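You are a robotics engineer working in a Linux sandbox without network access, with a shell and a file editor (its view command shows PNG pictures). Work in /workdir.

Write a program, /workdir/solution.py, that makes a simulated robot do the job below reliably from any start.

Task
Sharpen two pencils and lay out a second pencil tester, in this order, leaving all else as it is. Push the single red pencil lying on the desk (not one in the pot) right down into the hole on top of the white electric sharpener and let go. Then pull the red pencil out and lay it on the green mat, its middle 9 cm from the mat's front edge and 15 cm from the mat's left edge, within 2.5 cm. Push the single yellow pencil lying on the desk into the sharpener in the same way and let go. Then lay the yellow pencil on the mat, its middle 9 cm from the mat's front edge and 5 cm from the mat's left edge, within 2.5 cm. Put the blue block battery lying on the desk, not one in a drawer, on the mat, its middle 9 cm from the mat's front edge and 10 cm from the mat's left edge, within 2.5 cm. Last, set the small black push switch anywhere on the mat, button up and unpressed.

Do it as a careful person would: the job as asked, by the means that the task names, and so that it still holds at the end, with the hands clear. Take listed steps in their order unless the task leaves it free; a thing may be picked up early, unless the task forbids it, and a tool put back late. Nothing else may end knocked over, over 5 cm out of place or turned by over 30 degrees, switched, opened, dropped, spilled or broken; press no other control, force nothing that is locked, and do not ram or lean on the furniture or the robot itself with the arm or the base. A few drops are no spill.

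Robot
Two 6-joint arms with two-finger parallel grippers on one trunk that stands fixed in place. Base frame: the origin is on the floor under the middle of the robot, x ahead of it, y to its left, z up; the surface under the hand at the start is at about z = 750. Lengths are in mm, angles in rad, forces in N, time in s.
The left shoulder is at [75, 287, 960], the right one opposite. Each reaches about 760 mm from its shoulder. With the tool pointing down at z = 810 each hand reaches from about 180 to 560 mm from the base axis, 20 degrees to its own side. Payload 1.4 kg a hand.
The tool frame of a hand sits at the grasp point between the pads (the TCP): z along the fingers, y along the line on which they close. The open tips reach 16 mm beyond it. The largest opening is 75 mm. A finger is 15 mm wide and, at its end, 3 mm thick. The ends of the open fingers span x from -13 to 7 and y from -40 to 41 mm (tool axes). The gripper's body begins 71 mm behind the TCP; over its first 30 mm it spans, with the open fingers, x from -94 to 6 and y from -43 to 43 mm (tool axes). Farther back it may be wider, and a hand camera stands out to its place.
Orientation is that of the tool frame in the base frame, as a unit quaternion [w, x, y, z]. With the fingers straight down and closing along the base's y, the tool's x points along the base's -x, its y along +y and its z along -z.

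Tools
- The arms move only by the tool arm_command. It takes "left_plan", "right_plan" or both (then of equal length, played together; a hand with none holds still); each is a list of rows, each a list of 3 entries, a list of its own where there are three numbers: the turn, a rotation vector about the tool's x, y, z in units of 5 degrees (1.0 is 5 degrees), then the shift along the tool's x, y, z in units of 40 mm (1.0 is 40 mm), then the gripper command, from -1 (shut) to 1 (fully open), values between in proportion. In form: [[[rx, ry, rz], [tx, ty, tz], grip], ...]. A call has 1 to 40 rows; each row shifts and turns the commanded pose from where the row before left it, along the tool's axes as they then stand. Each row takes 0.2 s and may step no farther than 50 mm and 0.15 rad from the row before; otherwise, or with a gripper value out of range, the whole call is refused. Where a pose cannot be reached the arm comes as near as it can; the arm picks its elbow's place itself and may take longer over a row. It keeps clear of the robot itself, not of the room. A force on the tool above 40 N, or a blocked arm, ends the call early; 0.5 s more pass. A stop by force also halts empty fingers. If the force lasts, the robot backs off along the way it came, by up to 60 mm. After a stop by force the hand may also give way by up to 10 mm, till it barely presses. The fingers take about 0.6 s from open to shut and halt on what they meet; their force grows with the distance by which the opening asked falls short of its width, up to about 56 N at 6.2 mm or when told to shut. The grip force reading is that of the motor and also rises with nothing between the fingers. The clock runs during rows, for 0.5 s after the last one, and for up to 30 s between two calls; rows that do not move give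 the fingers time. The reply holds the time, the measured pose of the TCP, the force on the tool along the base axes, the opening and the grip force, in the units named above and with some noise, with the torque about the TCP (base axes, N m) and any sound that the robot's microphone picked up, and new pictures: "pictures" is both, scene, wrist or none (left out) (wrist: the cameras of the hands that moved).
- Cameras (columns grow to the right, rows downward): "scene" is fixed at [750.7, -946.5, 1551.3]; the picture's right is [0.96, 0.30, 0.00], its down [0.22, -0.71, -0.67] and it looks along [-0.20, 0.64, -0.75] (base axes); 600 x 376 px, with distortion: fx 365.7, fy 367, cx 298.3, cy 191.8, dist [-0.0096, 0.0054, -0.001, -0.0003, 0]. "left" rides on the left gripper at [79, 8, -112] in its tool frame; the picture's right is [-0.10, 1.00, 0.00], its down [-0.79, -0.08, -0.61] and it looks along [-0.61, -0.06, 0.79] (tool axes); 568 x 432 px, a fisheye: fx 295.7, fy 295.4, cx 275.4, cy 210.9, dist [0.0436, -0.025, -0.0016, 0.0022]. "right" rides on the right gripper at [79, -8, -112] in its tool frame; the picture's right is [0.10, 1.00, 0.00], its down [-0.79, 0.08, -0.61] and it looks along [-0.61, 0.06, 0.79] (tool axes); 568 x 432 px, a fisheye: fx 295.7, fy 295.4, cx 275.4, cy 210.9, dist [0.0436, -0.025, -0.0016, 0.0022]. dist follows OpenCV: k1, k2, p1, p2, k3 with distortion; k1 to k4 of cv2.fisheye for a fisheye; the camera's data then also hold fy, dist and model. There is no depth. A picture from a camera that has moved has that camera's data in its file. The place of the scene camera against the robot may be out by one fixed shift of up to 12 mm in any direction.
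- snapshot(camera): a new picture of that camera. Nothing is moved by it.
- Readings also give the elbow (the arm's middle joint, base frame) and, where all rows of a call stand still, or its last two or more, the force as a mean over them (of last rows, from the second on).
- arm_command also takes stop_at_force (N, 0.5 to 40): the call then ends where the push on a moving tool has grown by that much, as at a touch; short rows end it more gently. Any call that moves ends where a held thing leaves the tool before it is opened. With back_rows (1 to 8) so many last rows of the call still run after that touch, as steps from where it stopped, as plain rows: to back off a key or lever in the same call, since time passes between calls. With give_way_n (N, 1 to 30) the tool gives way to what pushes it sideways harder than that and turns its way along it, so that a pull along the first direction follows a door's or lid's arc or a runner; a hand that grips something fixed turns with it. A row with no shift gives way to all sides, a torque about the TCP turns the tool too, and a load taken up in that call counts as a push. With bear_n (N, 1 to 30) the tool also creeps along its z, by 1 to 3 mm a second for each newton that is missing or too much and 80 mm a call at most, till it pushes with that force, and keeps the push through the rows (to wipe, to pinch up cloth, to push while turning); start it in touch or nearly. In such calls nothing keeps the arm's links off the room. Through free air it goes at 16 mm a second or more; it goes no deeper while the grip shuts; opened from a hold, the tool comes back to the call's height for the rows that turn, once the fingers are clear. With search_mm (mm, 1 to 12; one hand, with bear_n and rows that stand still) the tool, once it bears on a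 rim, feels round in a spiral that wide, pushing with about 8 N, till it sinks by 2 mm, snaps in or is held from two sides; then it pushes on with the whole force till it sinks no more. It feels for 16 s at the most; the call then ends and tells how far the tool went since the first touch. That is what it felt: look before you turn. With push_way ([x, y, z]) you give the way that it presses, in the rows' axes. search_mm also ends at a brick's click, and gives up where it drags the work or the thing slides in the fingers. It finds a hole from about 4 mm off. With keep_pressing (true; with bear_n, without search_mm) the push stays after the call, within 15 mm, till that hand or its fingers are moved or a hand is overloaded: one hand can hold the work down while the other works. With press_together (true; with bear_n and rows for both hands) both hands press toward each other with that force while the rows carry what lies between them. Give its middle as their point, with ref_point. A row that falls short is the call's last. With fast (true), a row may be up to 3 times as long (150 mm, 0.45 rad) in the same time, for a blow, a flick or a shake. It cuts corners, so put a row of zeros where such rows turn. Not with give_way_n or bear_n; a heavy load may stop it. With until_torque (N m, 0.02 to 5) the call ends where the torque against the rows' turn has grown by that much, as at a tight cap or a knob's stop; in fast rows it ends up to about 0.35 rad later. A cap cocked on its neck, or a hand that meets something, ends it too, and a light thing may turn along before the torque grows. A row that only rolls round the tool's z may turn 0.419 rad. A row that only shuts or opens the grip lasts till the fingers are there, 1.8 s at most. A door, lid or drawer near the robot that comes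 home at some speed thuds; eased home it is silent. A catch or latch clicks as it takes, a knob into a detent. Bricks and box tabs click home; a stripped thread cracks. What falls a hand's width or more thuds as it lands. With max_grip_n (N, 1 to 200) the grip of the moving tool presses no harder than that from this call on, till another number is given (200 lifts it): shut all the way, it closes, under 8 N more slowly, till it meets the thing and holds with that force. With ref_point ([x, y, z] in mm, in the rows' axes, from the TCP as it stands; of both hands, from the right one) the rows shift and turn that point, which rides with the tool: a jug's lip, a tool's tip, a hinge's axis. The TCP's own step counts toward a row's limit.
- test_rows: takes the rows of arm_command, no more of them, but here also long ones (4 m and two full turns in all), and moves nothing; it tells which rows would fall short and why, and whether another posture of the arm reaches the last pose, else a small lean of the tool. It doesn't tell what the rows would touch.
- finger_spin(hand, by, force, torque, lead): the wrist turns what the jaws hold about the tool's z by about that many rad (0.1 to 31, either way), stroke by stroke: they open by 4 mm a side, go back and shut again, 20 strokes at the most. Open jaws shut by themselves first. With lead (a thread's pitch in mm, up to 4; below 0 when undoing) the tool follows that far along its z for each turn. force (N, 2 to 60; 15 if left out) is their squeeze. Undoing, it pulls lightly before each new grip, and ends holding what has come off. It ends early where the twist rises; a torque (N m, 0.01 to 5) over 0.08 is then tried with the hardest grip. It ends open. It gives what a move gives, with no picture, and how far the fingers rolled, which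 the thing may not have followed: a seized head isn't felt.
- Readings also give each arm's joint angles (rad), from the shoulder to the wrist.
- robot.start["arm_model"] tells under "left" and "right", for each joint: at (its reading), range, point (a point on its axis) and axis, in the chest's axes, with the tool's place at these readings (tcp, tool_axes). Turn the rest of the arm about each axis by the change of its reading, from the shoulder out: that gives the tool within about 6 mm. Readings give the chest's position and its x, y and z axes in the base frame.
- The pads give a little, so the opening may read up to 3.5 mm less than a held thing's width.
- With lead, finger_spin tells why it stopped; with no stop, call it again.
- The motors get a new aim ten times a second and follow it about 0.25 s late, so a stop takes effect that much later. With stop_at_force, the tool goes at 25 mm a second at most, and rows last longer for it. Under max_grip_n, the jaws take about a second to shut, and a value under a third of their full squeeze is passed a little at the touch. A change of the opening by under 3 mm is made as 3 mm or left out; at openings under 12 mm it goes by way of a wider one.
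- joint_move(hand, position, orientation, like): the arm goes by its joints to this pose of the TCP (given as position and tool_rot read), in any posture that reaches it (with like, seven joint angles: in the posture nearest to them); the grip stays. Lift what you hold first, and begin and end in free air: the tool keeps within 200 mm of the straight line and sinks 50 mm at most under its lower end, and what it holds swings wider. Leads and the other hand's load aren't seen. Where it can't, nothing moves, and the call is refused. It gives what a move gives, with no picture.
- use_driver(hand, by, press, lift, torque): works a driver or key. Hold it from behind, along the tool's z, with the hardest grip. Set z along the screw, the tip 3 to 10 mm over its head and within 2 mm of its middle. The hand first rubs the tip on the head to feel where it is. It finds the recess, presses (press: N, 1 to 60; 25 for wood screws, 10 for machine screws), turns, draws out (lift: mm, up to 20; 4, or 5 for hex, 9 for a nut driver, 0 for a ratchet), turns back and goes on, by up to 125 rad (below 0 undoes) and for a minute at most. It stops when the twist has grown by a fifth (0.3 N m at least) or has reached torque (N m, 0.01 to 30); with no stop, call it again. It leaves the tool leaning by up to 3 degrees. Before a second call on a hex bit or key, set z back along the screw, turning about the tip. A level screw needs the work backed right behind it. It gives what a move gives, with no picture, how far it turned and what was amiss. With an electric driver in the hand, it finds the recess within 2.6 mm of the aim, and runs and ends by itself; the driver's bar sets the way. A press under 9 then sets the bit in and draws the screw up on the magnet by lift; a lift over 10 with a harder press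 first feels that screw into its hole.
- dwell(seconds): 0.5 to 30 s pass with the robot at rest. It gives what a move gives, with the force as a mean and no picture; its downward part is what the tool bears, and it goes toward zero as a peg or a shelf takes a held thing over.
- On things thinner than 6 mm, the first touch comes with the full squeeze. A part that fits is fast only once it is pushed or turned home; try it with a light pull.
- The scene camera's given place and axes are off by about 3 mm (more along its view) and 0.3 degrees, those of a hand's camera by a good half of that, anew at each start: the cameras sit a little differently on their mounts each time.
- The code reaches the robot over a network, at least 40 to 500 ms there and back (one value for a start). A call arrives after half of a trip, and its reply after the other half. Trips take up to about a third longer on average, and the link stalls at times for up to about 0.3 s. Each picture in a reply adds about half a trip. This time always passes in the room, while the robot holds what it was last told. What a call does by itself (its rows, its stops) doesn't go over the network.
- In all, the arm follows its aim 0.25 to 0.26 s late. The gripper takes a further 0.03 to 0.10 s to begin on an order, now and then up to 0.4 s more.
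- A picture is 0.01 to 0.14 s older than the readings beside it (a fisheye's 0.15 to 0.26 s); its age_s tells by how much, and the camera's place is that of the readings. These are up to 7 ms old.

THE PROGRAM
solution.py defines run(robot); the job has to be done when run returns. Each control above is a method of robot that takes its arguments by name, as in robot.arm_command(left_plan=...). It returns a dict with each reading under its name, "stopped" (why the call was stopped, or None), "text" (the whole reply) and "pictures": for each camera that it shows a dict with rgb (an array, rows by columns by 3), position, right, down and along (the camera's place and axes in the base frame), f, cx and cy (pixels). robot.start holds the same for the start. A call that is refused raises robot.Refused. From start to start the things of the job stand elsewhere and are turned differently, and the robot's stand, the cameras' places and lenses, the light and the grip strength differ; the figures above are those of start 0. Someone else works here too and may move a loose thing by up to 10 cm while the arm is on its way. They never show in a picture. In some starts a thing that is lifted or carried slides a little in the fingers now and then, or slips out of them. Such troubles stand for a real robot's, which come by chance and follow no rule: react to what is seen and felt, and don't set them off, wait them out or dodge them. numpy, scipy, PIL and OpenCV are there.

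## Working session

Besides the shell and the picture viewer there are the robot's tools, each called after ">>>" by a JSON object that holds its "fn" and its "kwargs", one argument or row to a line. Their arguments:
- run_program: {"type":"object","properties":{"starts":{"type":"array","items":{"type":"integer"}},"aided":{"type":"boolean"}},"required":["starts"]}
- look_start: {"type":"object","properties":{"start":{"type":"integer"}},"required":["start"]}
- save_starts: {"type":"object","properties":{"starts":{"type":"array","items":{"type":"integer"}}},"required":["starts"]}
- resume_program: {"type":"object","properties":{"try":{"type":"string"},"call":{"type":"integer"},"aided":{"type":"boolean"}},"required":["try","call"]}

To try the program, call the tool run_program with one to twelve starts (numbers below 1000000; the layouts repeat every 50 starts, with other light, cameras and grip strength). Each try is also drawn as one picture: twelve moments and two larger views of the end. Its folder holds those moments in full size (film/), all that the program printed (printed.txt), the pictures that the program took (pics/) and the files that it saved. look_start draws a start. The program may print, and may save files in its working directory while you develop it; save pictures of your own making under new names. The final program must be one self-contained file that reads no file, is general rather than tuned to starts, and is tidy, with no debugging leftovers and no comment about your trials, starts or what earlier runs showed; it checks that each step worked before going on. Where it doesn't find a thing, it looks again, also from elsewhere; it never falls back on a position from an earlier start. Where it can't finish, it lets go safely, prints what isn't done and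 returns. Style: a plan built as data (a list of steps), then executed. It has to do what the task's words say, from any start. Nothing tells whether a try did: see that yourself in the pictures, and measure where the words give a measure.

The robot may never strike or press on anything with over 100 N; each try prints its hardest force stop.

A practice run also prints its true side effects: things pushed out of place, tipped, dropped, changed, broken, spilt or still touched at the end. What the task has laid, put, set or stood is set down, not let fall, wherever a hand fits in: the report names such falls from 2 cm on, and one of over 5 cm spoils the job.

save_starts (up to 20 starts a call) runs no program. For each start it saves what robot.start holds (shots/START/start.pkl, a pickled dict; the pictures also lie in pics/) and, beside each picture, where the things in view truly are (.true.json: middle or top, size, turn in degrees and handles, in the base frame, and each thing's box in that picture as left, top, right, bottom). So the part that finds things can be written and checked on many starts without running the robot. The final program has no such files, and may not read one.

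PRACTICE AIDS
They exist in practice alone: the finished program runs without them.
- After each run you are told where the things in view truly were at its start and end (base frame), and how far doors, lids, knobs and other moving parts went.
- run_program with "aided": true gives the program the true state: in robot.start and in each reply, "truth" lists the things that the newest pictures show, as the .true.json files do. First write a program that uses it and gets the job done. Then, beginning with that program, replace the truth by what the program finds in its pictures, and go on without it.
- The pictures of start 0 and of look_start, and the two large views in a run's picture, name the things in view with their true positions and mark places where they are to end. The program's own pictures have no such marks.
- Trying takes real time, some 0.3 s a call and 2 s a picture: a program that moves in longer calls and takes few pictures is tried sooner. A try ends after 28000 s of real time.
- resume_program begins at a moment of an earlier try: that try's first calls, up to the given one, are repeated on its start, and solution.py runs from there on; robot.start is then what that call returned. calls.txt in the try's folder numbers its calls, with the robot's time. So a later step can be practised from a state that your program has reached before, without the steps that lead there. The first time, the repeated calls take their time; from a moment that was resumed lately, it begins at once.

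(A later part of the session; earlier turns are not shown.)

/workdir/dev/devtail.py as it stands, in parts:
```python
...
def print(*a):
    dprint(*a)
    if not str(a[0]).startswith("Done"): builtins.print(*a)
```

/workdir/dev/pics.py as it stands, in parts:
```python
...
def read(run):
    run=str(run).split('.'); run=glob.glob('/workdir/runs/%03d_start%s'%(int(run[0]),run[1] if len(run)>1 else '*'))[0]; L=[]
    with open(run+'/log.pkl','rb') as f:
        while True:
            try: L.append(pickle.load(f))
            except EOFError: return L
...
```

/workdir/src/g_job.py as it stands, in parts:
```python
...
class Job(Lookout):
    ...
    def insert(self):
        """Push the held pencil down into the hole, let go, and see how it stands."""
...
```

```bash
cd /workdir && cat src/a_base.py src/c1_find.py
```

```text
import itertools
from typing import NamedTuple

import cv2
import numpy as np
from scipy import ndimage
from scipy.optimize import least_squares
from scipy.spatial.transform import Rotation

DESK_Z, MAT_Z = 750.0, 753.0
MAT_DEPTH, MAT_WIDTH, MAT_GRID, MAT_BORDER = 450.0, 600.0, 50.0, 10.0
HOLE_Z, HOLE_DEPTH = 847.0, 37.0
WOOD_TINT = np.array([0.18, 0.0, -0.32])
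UP = np.array([0.0, 0.0, 1.0])


class Trouble(Exception):
    """A step did not work out."""


# ---------------------------------------------------------------- geometry

def unit(v):
    return v / (np.linalg.norm(v, axis=-1, keepdims=True) + 1e-12)


def turn(vector):
    return cv2.Rodrigues(np.asarray(vector, float))[0]


def turn_of(matrix):
    return Rotation.from_matrix(matrix).as_rotvec()


def level(angle):
    """The level unit vector with this bearing."""
    return np.array([np.cos(angle), np.sin(angle), 0.0])


def bearing(v):
    return np.arctan2(v[1], v[0])


def wrap(angle):
    return (angle + np.pi) % (2 * np.pi) - np.pi


def pose(rotation, position):
    frame = np.eye(4)
    frame[:3, :3], frame[:3, 3] = rotation, position
    return frame


def apply(frame, points):
    return np.asarray(points, float) @ frame[:3, :3].T + frame[:3, 3]


def undo(frame, points):
    return (np.asarray(points, float) - frame[:3, 3]) @ frame[:3, :3]


def shifted(frame, by):
    return pose(frame[:3, :3], frame[:3, 3] + by)


def raised(frame, by):
    return shifted(frame, by * UP)


def turned(frame, vector):
    """A frame turned about its own axes."""
    return frame @ pose(turn(vector), 0)


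def pose_with(rotation, tool_point, place):
    """The tool pose of this rotation that brings a point of the tool to a place."""
    return pose(rotation, place - rotation @ tool_point)


def frame_along(axis, toward, origin):
    """A frame with its x along an axis and its z as nearly as possible toward a direction."""
    x = unit(axis)
    z = unit(toward - (toward @ x) * x)
    return pose(np.c_[x, np.cross(z, x), z], origin)


def between(a, b, part):
    return pose(a[:3, :3] @ turn(part * turn_of(a[:3, :3].T @ b[:3, :3])),
                a[:3, 3] + part * (b[:3, 3] - a[:3, 3]))


def difference(a, b):
    """Shift and turn from pose a to pose b, in base axes."""
    return b[:3, 3] - a[:3, 3], turn_of(b[:3, :3] @ a[:3, :3].T)


def box_distance(points, low, high):
    out = np.maximum(np.subtract(low, points), np.subtract(points, high))
    return np.linalg.norm(np.maximum(out, 0), axis=-1) + np.minimum(out.max(-1), 0)


# ---------------------------------------------------------------- finding things

def ramp(values, low, high):
    return np.clip((values - low) / (high - low), 0, 1).astype(np.float32)


def shades(view, points, cell):
    """How much each point of a grid looks like a paint, like bare desk or mat, and so on, from 0 to 1."""
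    logs = view.log_colours(points)
    r, g, b = logs.transpose(2, 0, 1)
    light = logs.max(axis=2)
    around = cv2.medianBlur(np.uint8(np.clip(50 * light + 180, 0, 255)), 2 * int(30 / cell) + 1) / 50 - 3.6
    dark, grey = ramp(around - light, 0.2, 0.55), ramp(np.hypot(r - g, g - b), 0.28, 0.16)
    cool = grey * ramp(r - b, 0.2, 0.08)
    wood = ramp(np.hypot(r - g - WOOD_TINT[0], g - b + WOOD_TINT[2]), 0.34, 0.22) * (1 - cool)
    green = ramp(g - r, 0.3, 0.5) * ramp(b - g, 0.1, 0.0)
    shown = ramp(light, -0.9, -0.6) * (1 - grey * ramp(light, 0.3, 0.1))
    red = ramp(r - 2 * g + b, 0.1, 0.35) * ramp(r - g, 0.2, 0.35) * ramp(g - b, -0.3, -0.15)
    glare = 0.35 * np.clip(light - around, 0, 0.5)
    yellow = ramp(np.minimum(r, g) - b + glare, 0.47, 0.62) * ramp(r - g, 0.55, 0.4) * ramp(r - g, -0.1, 0.0)
    return {"red": red, "not red": (1 - red) * shown, "yellow": yellow, "not yellow": (1 - yellow) * shown,
            "blue": ramp(b - np.maximum(r, g), 0.12, 0.3), "dark": dark, "white": grey * ramp(light, -0.4, -0.1),
            "bright": cool * ramp(light - around, -0.3, 0.0), "bare": np.maximum(wood, green) * (1 - dark)}


def block(length, width, hollow=(-1, -1)):
    """A rectangle round the origin, less a smaller one, as a test on points."""
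    return lambda x, y: ((abs(x) <= length / 2) & (abs(y) <= width / 2)
                         & ((abs(x) > hollow[0] / 2) | (abs(y) > hollow[1] / 2)))


def ring(inner, outer):
    return lambda x, y: (np.hypot(x, y) >= inner) & (np.hypot(x, y) <= outer)


class Thing:
    """A thing's size and its look: shades, where they are to be at a level over its foot, and their weights."""

    def __init__(self, name, size, level, look, enough, pencil=False):
        self.name, self.level, self.look, self.enough, self.pencil = name, level, look, enough, pencil
        self.length, self.width, self.height = size
        self.tip = np.array([self.length / 2, 0, 0])

    def blunt_half(self):
        """The same pencil, known only by the part that stands out of the sharpener."""
        look = [(shade, lambda x, y, region=region: region(x, y) & (x < 20), weight)
                for shade, region, weight in self.look]
        return Thing(self.name, (self.length, self.width, self.height), self.level, look, self.enough, True)


def pencil(paint, length):
    bar, halo = block(length - CONE, 6), block(length - CONE + 16, 20, (length - CONE, 11))
    look = [(paint, bar, 1), (paint, halo, -1), ("not " + paint, bar, -0.5)]
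    return Thing(paint + " pencil", (length, 7, 7), 3.5, look, 0.4, pencil=True)


CONE = 15.0
FACE, BODY, TABS = block(45, 25), block(17, 11), block(30, 4.5, (21, 9))
ROUND_FACE, ROUND_BODY = block(62, 40, (50, 30)), block(44, 30, (35, 20))
RED, YELLOW = pencil("red", 138), pencil("yellow", 150)
BATTERY = Thing("block battery", (49, 26, 17), 17, [
    ("blue", FACE, 1.3), ("bright", FACE, 0.6), ("bare", FACE, -0.7),
    ("blue", ROUND_FACE, -2), ("bright", ROUND_FACE, -0.6)], 0.66)
SWITCH = Thing("push switch", (31, 13, 6), 3, [
    ("dark", BODY, 0.25), ("bare", BODY, -0.5), ("bright", TABS, 0.35), ("bare", TABS, -0.2),
    ("bare", ROUND_BODY, 0.45), ("bright", ROUND_BODY, -0.5)], 0.73)
HOLE = Thing("sharpener's hole", (40, 40, 0), HOLE_Z - DESK_Z, [
    ("dark", ring(0, 9.5), 0.4), ("white", ring(0, 9.5), -0.6), ("white", ring(10.5, 16), 0.4),
    ("white", ring(16, 28), 0.3), ("dark", ring(10.5, 16), -0.6)], 0.65)


def match(view, thing, plane, reach, cell, angles):
    """The score and frame of the best fit of a thing's look on a plane, within reach of its origin."""
    inner, edge = int(reach / cell), int((thing.length / 2 + 9) / cell)
    span = cell * np.arange(-inner - edge, inner + edge + 1)
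    layers = shades(view, ground_grid(plane, span, span), cell)
    layers = {name: cv2.GaussianBlur(layers[name], (0, 0), 1 / cell) for name, _, _ in thing.look}
    x, y = cell * np.mgrid[-edge:edge + 1, -edge:edge + 1]
    best = -np.inf, None
    for angle in angles:
        own = x * np.cos(angle) + y * np.sin(angle), y * np.cos(angle) - x * np.sin(angle)
        score = 0
        for name, region, weight in thing.look:
            inside = np.float32(region(*own))
            score += weight / inside.sum() * cv2.matchTemplate(layers[name], inside, cv2.TM_CCORR)
        row, col = np.unravel_index(score.argmax(), score.shape)
        if score[row, col] > best[0]:
            best = score[row, col], plane @ pose(turn(UP * angle), [span[row + edge], span[col + edge], 0])
    return best


def locate(view, thing, plane, reach, spread=np.pi / 2):
    """Search coarsely, then finely; gives the score and the frame of the thing's look."""
    step, turns = 8 / thing.length, thing is not HOLE
    count = turns * round(spread / step)
    score, frame = match(view, thing, plane, reach, 2.0, step * np.arange(-count, count + 1))
    if score > thing.enough / 3:
        if np.abs(undo(plane, frame[:3, 3])).max() > reach - 3:
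            frame = match(view, thing, frame, 0.7 * thing.length, 2.0, step * np.arange(-turns, turns + 1))[1]
        score, frame = match(view, thing, frame, 5, 0.5, 0.15 * step * np.arange(-5 * turns, 5 * turns + 1))
    return score, frame


def cone_evidence(view, thing, frame):
    """Above zero where the bare cone lies at the paint's +x end, below zero where it lies at the other."""
    contrast = []
    for way in (1, -1):
        along = way * ((thing.length - CONE) / 2 + np.arange(2, 9, 0.5))
        logs = view.log_colours(ground_grid(frame, along, np.arange(-9, 9.1, 0.5))).mean(axis=0)
        middle, sides = logs[15:22].mean(axis=0), np.array([logs[:7].mean(axis=0), logs[-7:].mean(axis=0)])
        contrast.append(np.clip((middle - sides)[:, [0, 2]].mean(axis=1).min(), 0, 0.3))
    return contrast[0] - contrast[1]


def triangulate(views, thing, expected, sides=2):
    """The frame of a pencil in the air as pictures from so many sides give it, or None."""
    painted = np.outer([-thing.length / 2, thing.length / 2 - CONE], [1, 0, 0])
    for reach, spread in ((36, 0.5), (10, 0.12)):
        ends, axis = apply(expected, painted), expected[:3, 0]
        middle, normals = ends.mean(axis=0), []
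        rows = [np.r_[-axis, axis, thing.length - CONE], *(0.02 * np.c_[np.eye(6), ends.ravel()])]
        for view in views:
            eye = view.pose[:3, 3]
            score, seen = locate(view, thing, frame_along(axis, eye - middle, middle), reach, spread)
            print("      sight", round(score, 2), undo(frame_along(axis, eye - middle, middle), seen[:3, 3]).round(1))  # DEV
            if score > 0.25:
                ray = unit(seen[:3, 3] - eye)
                normal = unit(np.cross(ray, seen[:3, 0]))
                along = 0.15 * np.cross(normal, ray)
                rows += [score * np.r_[normal, 0, 0, 0, normal @ eye], score * np.r_[0, 0, 0, normal, normal @ eye],
                         score * np.r_[along, along, 2 * along @ eye]]
                normals.append(normal)
        if len(normals) < sides or np.linalg.svd(normals)[1][sides - 1] < 0.25:
            return None
        rows = np.array(rows)
        blunt, sharp = np.linalg.lstsq(rows[:, :6], rows[:, 6], rcond=None)[0].reshape(2, 3)
        expected = frame_along(sharp - blunt, expected[:3, 2], (blunt + sharp + CONE * unit(sharp - blunt)) / 2)
    return expected
```

```bash
cd /workdir && cat src/b_view.py src/c0_mat.py; cat dev/pics.py; grep -n "look " runs/026_start32/dev.txt | cut -c1-60 | sed -n 20,45p
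```

```text
# ---------------------------------------------------------------- pictures

def sample(image, pixels):
    return ndimage.map_coordinates(image, [pixels[..., 1], pixels[..., 0]], order=1, mode="nearest")


def hsv_of(rgb):
    """Hue in degrees, saturation and value from 0 to 1."""
    return cv2.split(cv2.cvtColor(rgb.astype(np.float32) / 255, cv2.COLOR_RGB2HSV))


class View:
    """A picture with its lens and the best known pose of its camera."""

    def __init__(self, picture):
        self.rgb = np.ascontiguousarray(picture["rgb"])
        self.fisheye = picture.get("model") == "fisheye"
        self.focal = np.array([picture["f"], picture.get("fy", picture["f"])])
        self.centre = np.array([picture["cx"], picture["cy"]])
        self.dist = np.array(picture.get("dist", np.zeros(5)), float)
        u, _, vt = np.linalg.svd(np.array([picture["right"], picture["down"], picture["along"]]).T)
        self.pose = pose(u @ vt, picture["position"])
        hue, sat, val = hsv_of(self.rgb)
        wood = self.rgb[(hue > 12) & (hue < 55) & (sat > 0.15) & (val > 0.25)]
        self.cast = np.log(np.median(wood, axis=0) + 8) - WOOD_TINT if len(wood) > 2000 else np.full(3, 4.7)

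    def _stretch(self, square):
        """The lens's radial factor at a squared angle (fisheye) or squared tangent."""
        terms = self.dist[::-1] if self.fisheye else self.dist[[4, 1, 0]]
        return np.polyval([*terms, 1.0], square)

    def own_rays(self, pixels):
        flat = (np.asarray(pixels, float) - self.centre) / self.focal
        seen = np.linalg.norm(flat, axis=-1, keepdims=True) + 1e-9
        true = seen
        for _ in range(5):
            true = seen / self._stretch(true ** 2)
        angle = true if self.fisheye else np.arctan(true)
        return np.concatenate([flat / seen * np.sin(angle), np.cos(angle)], axis=-1)

    def rays(self, pixels):
        return self.own_rays(pixels) @ self.pose[:3, :3].T

    def on_level(self, pixels, z):
        rays = self.rays(pixels)
        return self.pose[:3, 3] + rays * (self.pose[2, 3] - z) / np.maximum(-rays[..., 2:], 0.02)

    def project(self, points):
        own = undo(self.pose, points)
        side = np.linalg.norm(own[..., :2], axis=-1, keepdims=True) + 1e-9
        angle = np.minimum(np.arctan2(side, own[..., 2:]), 1.4 if self.fisheye else 1.1)
        true = angle if self.fisheye else np.tan(angle)
        return own[..., :2] / side * true * self._stretch(true ** 2) * self.focal + self.centre

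    def colours(self, points):
        """The picture's colours at a grid of points, black outside it."""
        pixels = self.project(points).astype(np.float32)
        return cv2.remap(self.rgb, pixels, None, cv2.INTER_LINEAR).astype(np.float32)

    def log_colours(self, points):
        """The same as logarithms, balanced so that the desk's wood has its usual tint."""
        return np.log(self.colours(points) + 8) - self.cast


# ---------------------------------------------------------------- the mat

def mat_marks(view):
    """Pixels and normals of the mat's outline against the wood, and of its yellow grid lines."""
    hue, sat, val = hsv_of(cv2.GaussianBlur(view.rgb, (0, 0), 0.8))
    green = ((hue > 95) & (hue < 185) & (sat > 0.45) & (val > 0.14)).astype(np.uint8)
    green = cv2.morphologyEx(green, cv2.MORPH_CLOSE, np.ones((3, 3), np.uint8))
    green = cv2.morphologyEx(green, cv2.MORPH_OPEN, np.ones((5, 5), np.uint8))
    outlines = [c[:, 0] for c in cv2.findContours(green, cv2.RETR_EXTERNAL, cv2.CHAIN_APPROX_NONE)[0]
                if cv2.contourArea(c) > 300]
    if not outlines:
        return None
    r, g, b = cv2.split(view.rgb.astype(np.float32))

    edge = np.vstack(outlines)[::2].astype(float)
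    slope = np.gradient(cv2.GaussianBlur(green.astype(np.float32), (0, 0), 2.5))
    outward = -unit(np.stack([sample(slope[1], edge), sample(slope[0], edge)], axis=1))
    wood = ((hue > 12) & (hue < 55) & (sat > 0.15) & (val > 0.17)).astype(np.float32)
    keep = np.all([sample(wood, edge + k * outward) > 0.9 for k in (4, 6, 8)], axis=0)
    keep &= np.all((edge > 4) & (edge < np.array(green.shape[::-1]) - 5), axis=1)
    edge, outward = edge[keep], outward[keep]
    across = edge[:, None] + outward[:, None] * np.arange(-4, 4.1, 0.5)[:, None]
    profile = sample(cv2.GaussianBlur(g - r, (0, 0), 0.6), across)
    inside = (profile - profile[:, -1:]) / (profile[:, :3].mean(1, keepdims=True) - profile[:, -1:] + 1e-6)
    edge += outward * (np.clip(inside, 0, 1).sum(1, keepdims=True) / 2 - 4.25)

    yellow = (r - b) / (cv2.GaussianBlur(g, (0, 0), 3) + 10)
    dx, dy, xx, yy, xy = (ndimage.gaussian_filter(yellow, 1.3, order=order)
                          for order in ((0, 1), (1, 0), (0, 2), (2, 0), (1, 1)))
    ridge = np.hypot((xx - yy) / 2, xy) - (xx + yy) / 2
    angle = np.arctan2(*(cv2.GaussianBlur(m * ridge, (0, 0), 2.5) for m in (-2 * xy, yy - xx))) / 2
    offset = (dx * np.cos(angle) + dy * np.sin(angle)) / (ridge + 1e-9)
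    inner = cv2.erode(green, np.ones((9, 9), np.uint8)) > 0
    rows, cols = np.nonzero(inner & (abs(offset) < 0.55) & (ridge > 0.008))
    best = np.argsort(-ridge[rows, cols])[:3000]
    rows, cols = rows[best], cols[best]
    normal = np.stack([np.cos(angle[rows, cols]), np.sin(angle[rows, cols])], axis=1)
    return edge, outward, np.stack([cols, rows], axis=1) + normal * offset[rows, cols, None], normal


class LineMarks:
    """Bits of straight lines on the mat, as rays and planes of sight in the camera's axes."""

    def __init__(self, view, pixels, normals):
        self.rays = view.own_rays(pixels)
        self.planes = unit(np.cross(self.rays, view.own_rays(pixels + normals @ [[0, 1], [-1, 0]])))
        self.focal, self.index = view.focal[0], np.arange(len(pixels))
        self.axis = self.line = self.used = None

    def match(self, camera, nearest_line, reach, skew):
        """Pair each mark with the nearest line of the mat, for a camera pose in the mat's frame."""
        planes, rays = self.planes @ camera[:3, :3].T, self.rays @ camera[:3, :3].T
        self.axis = (abs(planes[:, 0]) < abs(planes[:, 1])).astype(int)
        at = camera[self.axis, 3] + rays[self.index, self.axis] * camera[2, 3] / np.maximum(-rays[:, 2], 0.05)
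        self.line = nearest_line(at, self.axis)
        self.used = (abs(at - self.line) < reach) & (abs(planes[self.index, 1 - self.axis]) < skew)

    def skews(self, camera):
        return (self.planes @ camera[:3, :3].T)[self.index, 1 - self.axis][self.used]

    def gaps(self, camera):
        rays, away = self.rays @ camera[:3, :3].T, self.line - camera[self.axis, 3]
        gap = (rays[self.index, self.axis] * camera[2, 3] + rays[:, 2] * away) / np.hypot(camera[2, 3], away)
        return self.focal * gap[self.used]

    def support(self, camera, pixels):
        """How many marks fit lines of the one and of the other direction."""
        return np.bincount(self.axis[self.used][abs(self.gaps(camera)) < pixels], minlength=2)


def nearest_edge(at, axis):
    span = np.array([MAT_DEPTH, -MAT_WIDTH])[axis]
    return np.where(at / span > 0.5, span, 0.0)


def nearest_grid_line(at, axis):
    first = np.array([MAT_BORDER, -MAT_BORDER])[axis]
    return first + MAT_GRID * np.round((at - first) / MAT_GRID)


def damped(residuals, scale):
    return 0.5 * np.sign(residuals) * np.sqrt(np.log1p((residuals / scale) ** 2))


def fit_to_mat(view, mat, rough):
    """The camera's pose as the mat's outline and grid give it, or None where too little of them shows.

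    The mat's frame has its origin at the front left corner, x toward the back and y to the left.
    A rough first guess needs two edges in view, since the grid alone repeats.
    """
    marks = mat_marks(view)
    if marks is None or len(marks[2]) < 200:
        return None
    edges, grid = LineMarks(view, *marks[:2]), LineMarks(view, *marks[2:])
    guess, spread = np.linalg.inv(mat) @ view.pose, np.repeat([14, 0.07] if rough else [4, 0.02], 3)

    def camera(x):
        return pose(turn(x[3:]) @ guess[:3, :3], guess[:3, 3] + x[:3])

    def misfit(x, scale, by_direction):
        at = camera(x)
        lines = damped(grid.skews(at), 0.05) if by_direction else damped(grid.gaps(at), scale)
        return np.r_[damped(edges.gaps(at), scale), lines, x / spread]

    x = np.zeros(6)
    stages = [(8, True, 70), (3, True, 20), (3, False, 20), (1.5, False, 20), (0.7, False, 10)]
    for scale, by_direction, reach in stages if rough else stages[1:]:
        edges.match(camera(x), nearest_edge, reach, 0.25)
        grid.match(camera(x), nearest_grid_line, MAT_GRID, 0.25 if by_direction else 0.12)
        fit = least_squares(misfit, x, x_scale=spread, max_nfev=15, args=(scale, by_direction))
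        x = fit.x
    doubt = np.sqrt(np.diag(np.linalg.inv(fit.jac.T @ fit.jac)))
    lines = grid.support(camera(x), 1.0)
    sound = lines.min() > 60 and lines.sum() > 0.55 * grid.used.sum() and np.all(abs(x) < 3.5 * spread)
    if not sound or (rough and edges.support(camera(x), 1.5).min() < 12):
        return None
    return mat @ camera(x), doubt


def ground_grid(frame, xs, ys):
    """Points of a frame's own plane; rows run along its x, columns along its y."""
    x, y = np.meshgrid(xs, ys, indexing="ij")
    return apply(frame, np.stack([x, y, np.zeros_like(x)], axis=-1))


def find_mat(view):
    """The mat's frame: the rectangle that covers the most green and the least wood, or None."""
    cell = 4.0
    span = np.arange(-700, 701, cell)
    hue, sat, val = hsv_of(view.colours(ground_grid(pose(np.eye(3), [550, 0, MAT_Z]), span, span)))
    green = (hue > 95) & (hue < 185) & (sat > 0.4) & (val > 0.14)
    wood = (hue > 12) & (hue < 55) & (sat > 0.15) & (val > 0.17)
    votes = (green - 1.0 * wood - 0.02).astype(np.float32)
    size, middle = (round(MAT_WIDTH / cell), round(MAT_DEPTH / cell)), (len(span) - 1) / 2

    def best_at(angle):
        twist = cv2.getRotationMatrix2D((middle, middle), -np.degrees(angle), 1)
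        score = cv2.blur(cv2.warpAffine(votes, twist, votes.shape), size, borderType=cv2.BORDER_CONSTANT)
        row, col = np.unravel_index(score.argmax(), score.shape)
        return score[row, col], angle, np.array([span[row], span[col], 0]) - [cell / 2, cell / 2, 0]

    angle = max((best_at(a) for a in np.radians(np.arange(-90, 90, 3))), key=lambda b: b[0])[1]
    score, angle, at = max((best_at(angle + a) for a in np.radians(np.arange(-3, 3, 0.25))), key=lambda b: b[0])
    if score < 0.4:
        return None
    centre = turn(UP * angle) @ at + [550, 0, MAT_Z]
    angle += np.pi * (level(angle) @ centre < 0)
    return pose_with(turn(UP * angle), np.array([MAT_DEPTH / 2, -MAT_WIDTH / 2, 0]), centre)


import sys,pickle,cv2,numpy as np,glob
def read(run):
    run=str(run).split('.'); run=glob.glob('/workdir/runs/%03d_start%s'%(int(run[0]),run[1] if len(run)>1 else '*'))[0]; L=[]
    with open(run+'/log.pkl','rb') as f:
        while True:
            try: L.append(pickle.load(f))
            except EOFError: return L
if __name__=='__main__':
    ims=[]
    for a in sys.argv[1:]:
        if a.startswith('r'): L=read(a[1:]); name=a; continue
        i=int(a); im=L[i]['view']['rgb'].copy(); im=cv2.resize(im,(568,432)) if im.shape[0]!=432 else im
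        cv2.putText(im,f"{name} {i} {L[i]['side']}",(5,20),0,.7,(255,255,0),2); ims.append(im)
    n=2 if len(ims) in(2,4) else 1 if len(ims)==1 else 3
    while len(ims)%n: ims.append(ims[0]*0)
    cv2.imwrite('/workdir/dev/m.png',np.vstack([np.hstack(ims[i:i+n]) for i in range(0,len(ims),n)])[:,:,::-1])
77:      look 18 left 144 [ 1.1 -0.   0.6] [-0.  -0.1  0.1] 
78:      look 19 left 154 [ 0.6  0.4 -1. ] [-0.  -0.1  0.2] 
88:      look 20 left 161 [ 0.7  0.6 -0.4] [-0.   0.   0.2] 
97:      look 21 right 176 no fit
98:      look 22 left 176 [-0.1  0.9 -0.9] [-0.2 -0.1  0. ] 
107:      look 23 right 189 no fit
113:      look 24 right 202 [-0.   2.5 -0.8] [0.  0.1 0.3] [
116:      look 25 right 213 [-0.   1.  -0.6] [0.1 0.1 0.1] [
120:      look 26 right 220 [0.1 1.  0.1] [-0.1  0.2 -0. ] [
125:      look 27 right 222 [-0.6  1.1  0.4] [ 0.  -0.   0.1
130:      look 28 right 236 no fit
131:      look 29 left 240 [0.8 0.5 0.1] [-0.1 -0.1  0.2] [1
132:      look 30 left 251 [ 0.4  0.3 -0.4] [ 0.  -0.1  0.2]
142:      look 31 left 257 [ 0.2  0.5 -0.5] [-0.  -0.1  0.1]
152:      look 32 right 274 no fit
153:      look 33 left 274 [ 0.2  0.3 -1. ] [-0.1 -0.   0.2]
162:      look 34 left 295 [-0.5 -0.2  0.7] [-0.  -0.  -0.2]
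171:      look 35 left 311 [0.6 0.8 1.6] [-0.1  0.1  0.2] [0
173:      look 36 left 319 [2.  1.4 0.3] [0.1 0.3 0.2] [0.4 
176:      look 37 right 332 [-0.7 -0.5  0.3] [0.2 0.1 0.2] [
181:      look 38 right 334 [-1.4  1.9 -0.3] [ 0.1 -0.1  0.3
187:      look 39 right 347 [-0.6  1.  -0.2] [0.1 0.1 0.1] [
190:      look 40 right 359 [ 0.1 -0.7  0.3] [ 0.1 -0.  -0. 
194:      look 41 right 363 [ 0.4  0.1 -0.1] [-0.1 -0.  -0.2
199:      look 42 right 365 [-0.7  0.8  0.2] [ 0.  -0.   0.2
206:      look 43 right 383 [-0.5  0.7 -0.6] [-0.1  0.1  0.1
```

```bash
cd /workdir && python3 dev/pics.py r26.32 35 36 37 40
```

```text
(no output)
```

View /workdir/dev/m.png

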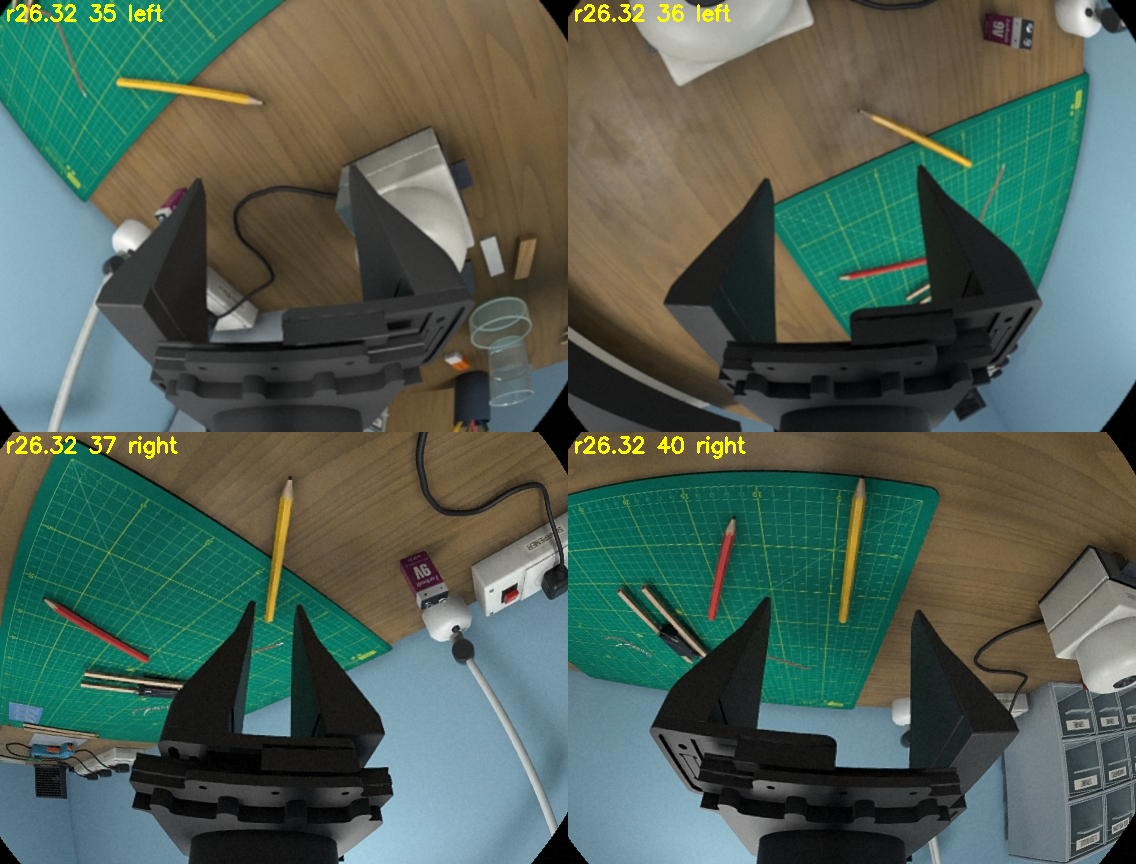

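```bash
cd /workdir && cat dev/devtail.py; ls dev; python3 - <<'E'
import sys; sys.path.insert(0,'dev')
import pics
L=pics.read('26.32'); print(L[36].keys()); print({k:(type(v)) for k,v in L[36].items()}); print(L[36].get('truth') and L[36]['truth'][:2])
E
```

```text
import pickle, time
np.set_printoptions(suppress=True, linewidth=220)
LOG = []
def log(job, arm, view, fit):
    LOG.append(dict(side=arm.side, q=arm.joints(), fit=fit, pose=view.pose.copy(), mat=job.room.mat, tool=arm.true_pose(), t=job.readings["time"], truth=job.readings.get("truth"),
                    view={k: v for k, v in view.__dict__.items()}))
    with open("log.pkl", "ab") as f: pickle.dump(LOG[-1], f)
import builtins
def dprint(*a):
    with open("dev.txt", "a") as f: builtins.print(*a, file=f)
def print(*a):
    dprint(*a)
    if not str(a[0]).startswith("Done"): builtins.print(*a)
beam.py
beamtail.py
build.py
cal0.pkl
common.py
devtail.py
droptail.py
ed.py
exp1.py
exp2.py
exp3.py
exp4.py
kin.py
lib0.py
m.png
mock.py
mont.py
over.py
pics.py
poses.pkl
reach.py
rect.py
score.py
sim.py
sim.txt
summ.py
t1.py
t10.py
t11.py
t12.py
t13.py
t14.py
t15.py
t16.py
t17.py
t18.py
t19.py
t2.py
t20.py
t21.py
t22.py
t23.py
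t24.py
t25.py
t26.py
t27.py
t3.py
t4.py
t5.py
t6.py
t7.py
t8.py
t9.py
tab.py
tri.py
vis0.py
dict_keys(['side', 'q', 'fit', 'pose', 'mat', 'tool', 't', 'truth', 'view'])
{'side': <class 'str'>, 'q': <class 'numpy.ndarray'>, 'fit': <class 'tuple'>, 'pose': <class 'numpy.ndarray'>, 'mat': <class 'numpy.ndarray'>, 'tool': <class 'numpy.ndarray'>, 't': <class 'float'>, 'truth': <class 'list'>, 'view': <class 'dict'>}
[{'name': 'blunt pencil', 'centre': [533.0, -202.0, 756.0], 'size': [138.0, 8.0, 7.0], 'yaw': 158.0, 'tilt': 60, 'foot_top_z': [751.0, 762.0]}, {'name': 'sharpener hole', 'top': [490.0, 120.0, 810.0], 'size': [9.0, 9.0], 'yaw': -90.0}]
```

```bash
cd /workdir && cat src/d_arm.py
```

```text
# ---------------------------------------------------------------- the arms

FINGERTIP = np.array([0.0, 0.0, 16.0])
FULL_OPENING = 75.0
DOWN = turn([0, np.pi, 0])
FRICTION_LAG = np.radians([0.22, 0.45, 0.35, 0.3, 0.3, 0.15])

# How far the real arm may differ from its readings: joint zeros, base shift and turn,
# tool shift and turn, link lengths, and the sag of the three pitch joints.
ERROR_SPREAD = np.r_[[0.06] * 6, [14.0, 14.0, 7.0], [0.015] * 3, [1.2] * 3, [0.004] * 3, [1.5] * 3, [0.01] * 3]


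class Arm:
    """One arm: its kinematics, what pictures have taught about its errors, and its moves."""

    def __init__(self, robot, side, readings):
        self.robot, self.side, self.readings = robot, side, readings
        model, real = robot.start["arm_model"][side], [0, 1, 3, 4, 5, 6]
        chest = np.array(robot.start["chest position"])
        points, q = np.array(model["point"])[real] + chest, np.array(model["at"])[real]
        self.range, self.sign = np.array(model["range"])[real], model["axis"][0][2]
        self.base = np.r_[points[0, :2], points[1, 2]]
        heading = turn(UP * self.sign * q[0])
        flat = (points - self.base) @ heading
        hand = np.array([np.sin(q[1:4].sum()), 0, np.cos(q[1:4].sum())])
        upper, fore = flat[2] - flat[1], flat[3] - flat[2]
        self.shoulder, self.bend = flat[1, 0], q[1] + q[2] - np.arctan2(fore[0], fore[2])
        self.links = np.array([np.linalg.norm(upper), np.linalg.norm(fore), (flat[4] - flat[3]) @ hand])
        wrist = self.base + heading @ (flat[3] + self.links[2] * hand)
        self.tool = np.array(model["tool_axes"]) @ (model["tcp"] + chest - wrist)

        self.home = self.inverse(pose(DOWN, [250, np.sign(self.base[1]) * 340, 1010]))
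        self.mount = np.linalg.inv(self.read_pose()) @ View(robot.start["pictures"][side]).pose
        self.errors, self.sightings = np.zeros(len(ERROR_SPREAD)), []
        self.aim, self.opening, self.load = self.joints(), self.width(), ()

    # -- readings

    def read_pose(self):
        w, x, y, z = self.readings[self.side + "_tool_rot"]
        return pose(Rotation.from_quat([x, y, z, w]).as_matrix(), self.readings[self.side + "_position"])

    def joints(self):
        q = self.inverse(self.read_pose())
        read = np.array(self.readings[self.side + "_joint angles"])[[0, 1, 3, 4, 5, 6]]
        return read if q is None or abs(q - read).max() > 0.01 else q

    def width(self):
        return self.readings[self.side + "_gripper_width"]

    # -- kinematics

    def chain(self, q, stretch=0.0):
        """Shoulder, elbow, wrist pitch and wrist centre, and the tool's pose."""
        pitch = np.array([q[1], q[1] + q[2] - self.bend, q[1] + q[2] + q[3]])
        out = level(self.sign * q[0])
        links = (self.links + stretch)[:, None] * (np.outer(np.sin(pitch), out) + np.outer(np.cos(pitch), UP))
        points = self.base + np.cumsum([self.shoulder * out, *links], axis=0)
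        rotation = (turn(UP * self.sign * q[0]) @ turn([0, pitch[2], 0])
                    @ turn([self.sign * (q[4] - np.pi / 2), 0, 0]) @ turn(UP * self.sign * q[5]))
        return points, pose(rotation, points[3] + rotation @ self.tool)

    def inverse(self, tool):
        wrist = apply(tool, -self.tool) - self.base
        heading = bearing(wrist)
        m = turn(-UP * heading) @ tool[:3, :3]
        pitch = np.arctan2(m[0, 2], m[2, 2])
        upper, fore, hand = self.links
        out = np.hypot(*wrist[:2]) - self.shoulder - hand * np.sin(pitch)
        up = wrist[2] - hand * np.cos(pitch)
        cosine = (out ** 2 + up ** 2 - upper ** 2 - fore ** 2) / (2 * upper * fore)
        if abs(cosine) > 1:
            return None
        elbow = np.arccos(cosine)
        lift = np.arctan2(out, up) - np.arctan2(fore * np.sin(elbow), upper + fore * cosine)
        return np.array([self.sign * heading, lift, elbow + self.bend, wrap(pitch - lift - elbow - self.bend),
                         np.pi / 2 - self.sign * np.arcsin(np.clip(m[1, 2], -1, 1)),
                         self.sign * np.arctan2(m[1, 0], m[1, 1])])

    def slack(self, q):
        """The angle left to the nearest joint limit or to a straight elbow."""
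        if q is None:
            return -1.0
        return min((q - self.range[:, 0]).min(), (self.range[:, 1] - q).min(), q[2] - self.bend - 0.25)

    def true_pose(self, q=None, errors=None):
        q, e = self.joints() if q is None else q, self.errors if errors is None else errors
        reach = np.sin([q[1], q[1] + q[2] - self.bend, q[1] + q[2] + q[3]])
        load = np.array([[0.5, 0.35, 0.15], [0, 0.7, 0.3], [0, 0, 1]]) @ reach
        tool = self.chain(q + e[:6] + np.r_[0, e[21:] * load, 0, 0], e[18:21])[1]
        base = pose_with(turn(e[9:12]), self.base, self.base + e[6:9])
        return base @ tool @ pose(turn(e[15:18]), e[12:15])

    def rough_joints(self, tool):
        q = self.inverse(shifted(tool, -self.errors[6:9]))
        return None if q is None else q - self.errors[:6]

    def joints_for(self, tool):
        """The joint readings at which the tool truly has this pose, or None."""
        q = self.rough_joints(tool)
        q = self.joints() if q is None else q
        for _ in range(5):
            shift, twist = difference(self.true_pose(q), tool)
            if np.linalg.norm(shift) + 300 * np.linalg.norm(twist) < 0.15:
                break
            nominal = self.chain(q)[1]
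            q = self.inverse(pose(turn(twist) @ nominal[:3, :3], nominal[:3, 3] + shift))
            if q is None:
                return None
        return q

    def learn(self, camera, doubt):
        """Fit the arm's errors to all camera poses that the mat has given."""
        now = self.joints()
        self.sightings = [old for old in self.sightings if abs(old[0] - now).max() > 0.12][-20:]
        self.sightings.append((now, camera, np.hypot(doubt, np.repeat([0.7, 0.002], 3))))

        def misfit(errors):
            gaps = [np.concatenate(difference(self.true_pose(q, errors) @ self.mount, seen)) / sigma
                    for q, seen, sigma in self.sightings]
            return np.r_[np.ravel(gaps), errors / ERROR_SPREAD]

        self.errors = least_squares(misfit, self.errors, x_scale=ERROR_SPREAD, loss="soft_l1", f_scale=2.0,
                                    max_nfev=8).x

    # -- moves

    def play(self, aims, step=30.0, rest=1):
        """Send the aim through these joint vectors."""
        poses = [self.chain(self.aim)[1]]
        for a, b in zip([self.aim, *aims], aims):
            for count in range(1, 200):
                part = [self.chain(q)[1] for q in np.linspace(a, b, count + 1)]
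                gaps = [difference(*pair) for pair in zip(part, part[1:])]
                if all(np.linalg.norm(s) <= step and np.linalg.norm(t) <= 0.12 for s, t in gaps):
                    break
            poses += part[1:]
        poses += poses[-1:] * rest
        grip = float(np.clip(2 * self.opening / FULL_OPENING - 1, -1, 1))
        rows = [[(turn_of(a[:3, :3].T @ b[:3, :3]) / np.radians(5)).tolist(),
                 (undo(a, b[:3, 3]) / 40).tolist(), grip] for a, b in zip(poses, poses[1:])]
        for first in range(0, len(rows), 40):
            reply = self.robot.arm_command(**{self.side + "_plan": rows[first:first + 40]})
            self.readings.update(reply)
            [print("      heard", l) for l in reply["text"].split("\n") if not l.startswith(("left_", "right_", "chest", "time", "truth")) and "allow a turn" not in l]  # DEV
            if reply["stopped"] or "out of reach" in reply["text"]:
                self.retake_aim()
                raise Trouble(f"the {self.side} arm was stopped: {reply['stopped'] or 'out of reach'}")
        self.aim = np.array(aims[-1]) if aims else self.aim

    def retake_aim(self):
        """After a stop the commanded pose is unknown: set it to the pose that the arm is in."""
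        self.aim = self.joints()
        try:
            self.readings.update(self.robot.joint_move(
                hand=self.side, position=list(self.readings[self.side + "_position"]),
                orientation=list(self.readings[self.side + "_tool_rot"]),
                like=list(self.readings[self.side + "_joint angles"])))
            print("retaken", np.degrees(self.joints() - self.aim).round(2))  # DEV
        except self.robot.Refused as refusal:
            print("The aim was not set anew:", refusal)

    def set_opening(self, opening):
        self.opening = opening
        self.play([], rest=2)

    def relax(self):
        """Stop pressing on whatever the tool touches."""
        self.play([self.joints()], rest=0)

    def follow(self, path, step=30.0):
        """Move the joints along a path, leading each by what its friction holds back."""
        now = self.joints()
        lead, aims = self.aim - now, []
        for a, b in zip([now, *path], path):
            way = np.sign(b - a)
            ahead = way * np.clip(way * lead, FRICTION_LAG, 4 * FRICTION_LAG)
            lead = np.where(abs(b - a) > 0.0012, ahead, 0.8 * lead)
            aims.append(np.clip(b + lead, self.range[:, 0] + 0.01, self.range[:, 1] - 0.01))
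        self.play(aims, step)

    def glide(self, goal, step=20.0):
        """Move the tool in a straight line."""
        start = self.true_pose()
        shift, twist = difference(start, goal)
        count = int(max(np.linalg.norm(shift) / step, np.linalg.norm(twist) / 0.1)) + 1
        path = [self.joints_for(between(start, goal, (k + 1) / count)) for k in range(count)]
        if any(self.slack(q) < 0 for q in path):
            raise Trouble("a pose is out of reach")
        self.follow(path, step + 10)

    def settle(self, goal, point=FINGERTIP, within=(1.0, 1.0, 1.5), tries=6):
        """Correct the pose until a point of the tool is as near to its place as asked, axis by axis."""
        for _ in range(tries):
            now = self.true_pose()
            miss = apply(goal, point) - apply(now, point)
            if np.all(abs(miss) < within) and np.linalg.norm(difference(now, goal)[1]) < 0.02:
                return
            self.glide(goal)

    def press_down(self, goal, overshoots=(3, 6, 9)):
        """Go gently down to a pose and on until the tool sinks no more; gives its height over the pose."""
        height = np.inf
        for beyond in overshoots:
            self.glide(raised(goal, -beyond), step=5)
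            before, height = height, self.true_pose()[2, 3] - goal[2, 3]
            print("      press", beyond, difference(goal, self.true_pose())[0].round(1), self.readings[self.side + "_wrist_force"])  # DEV
            if before - height < 1.2:
                break
        self.relax()
        return height
```

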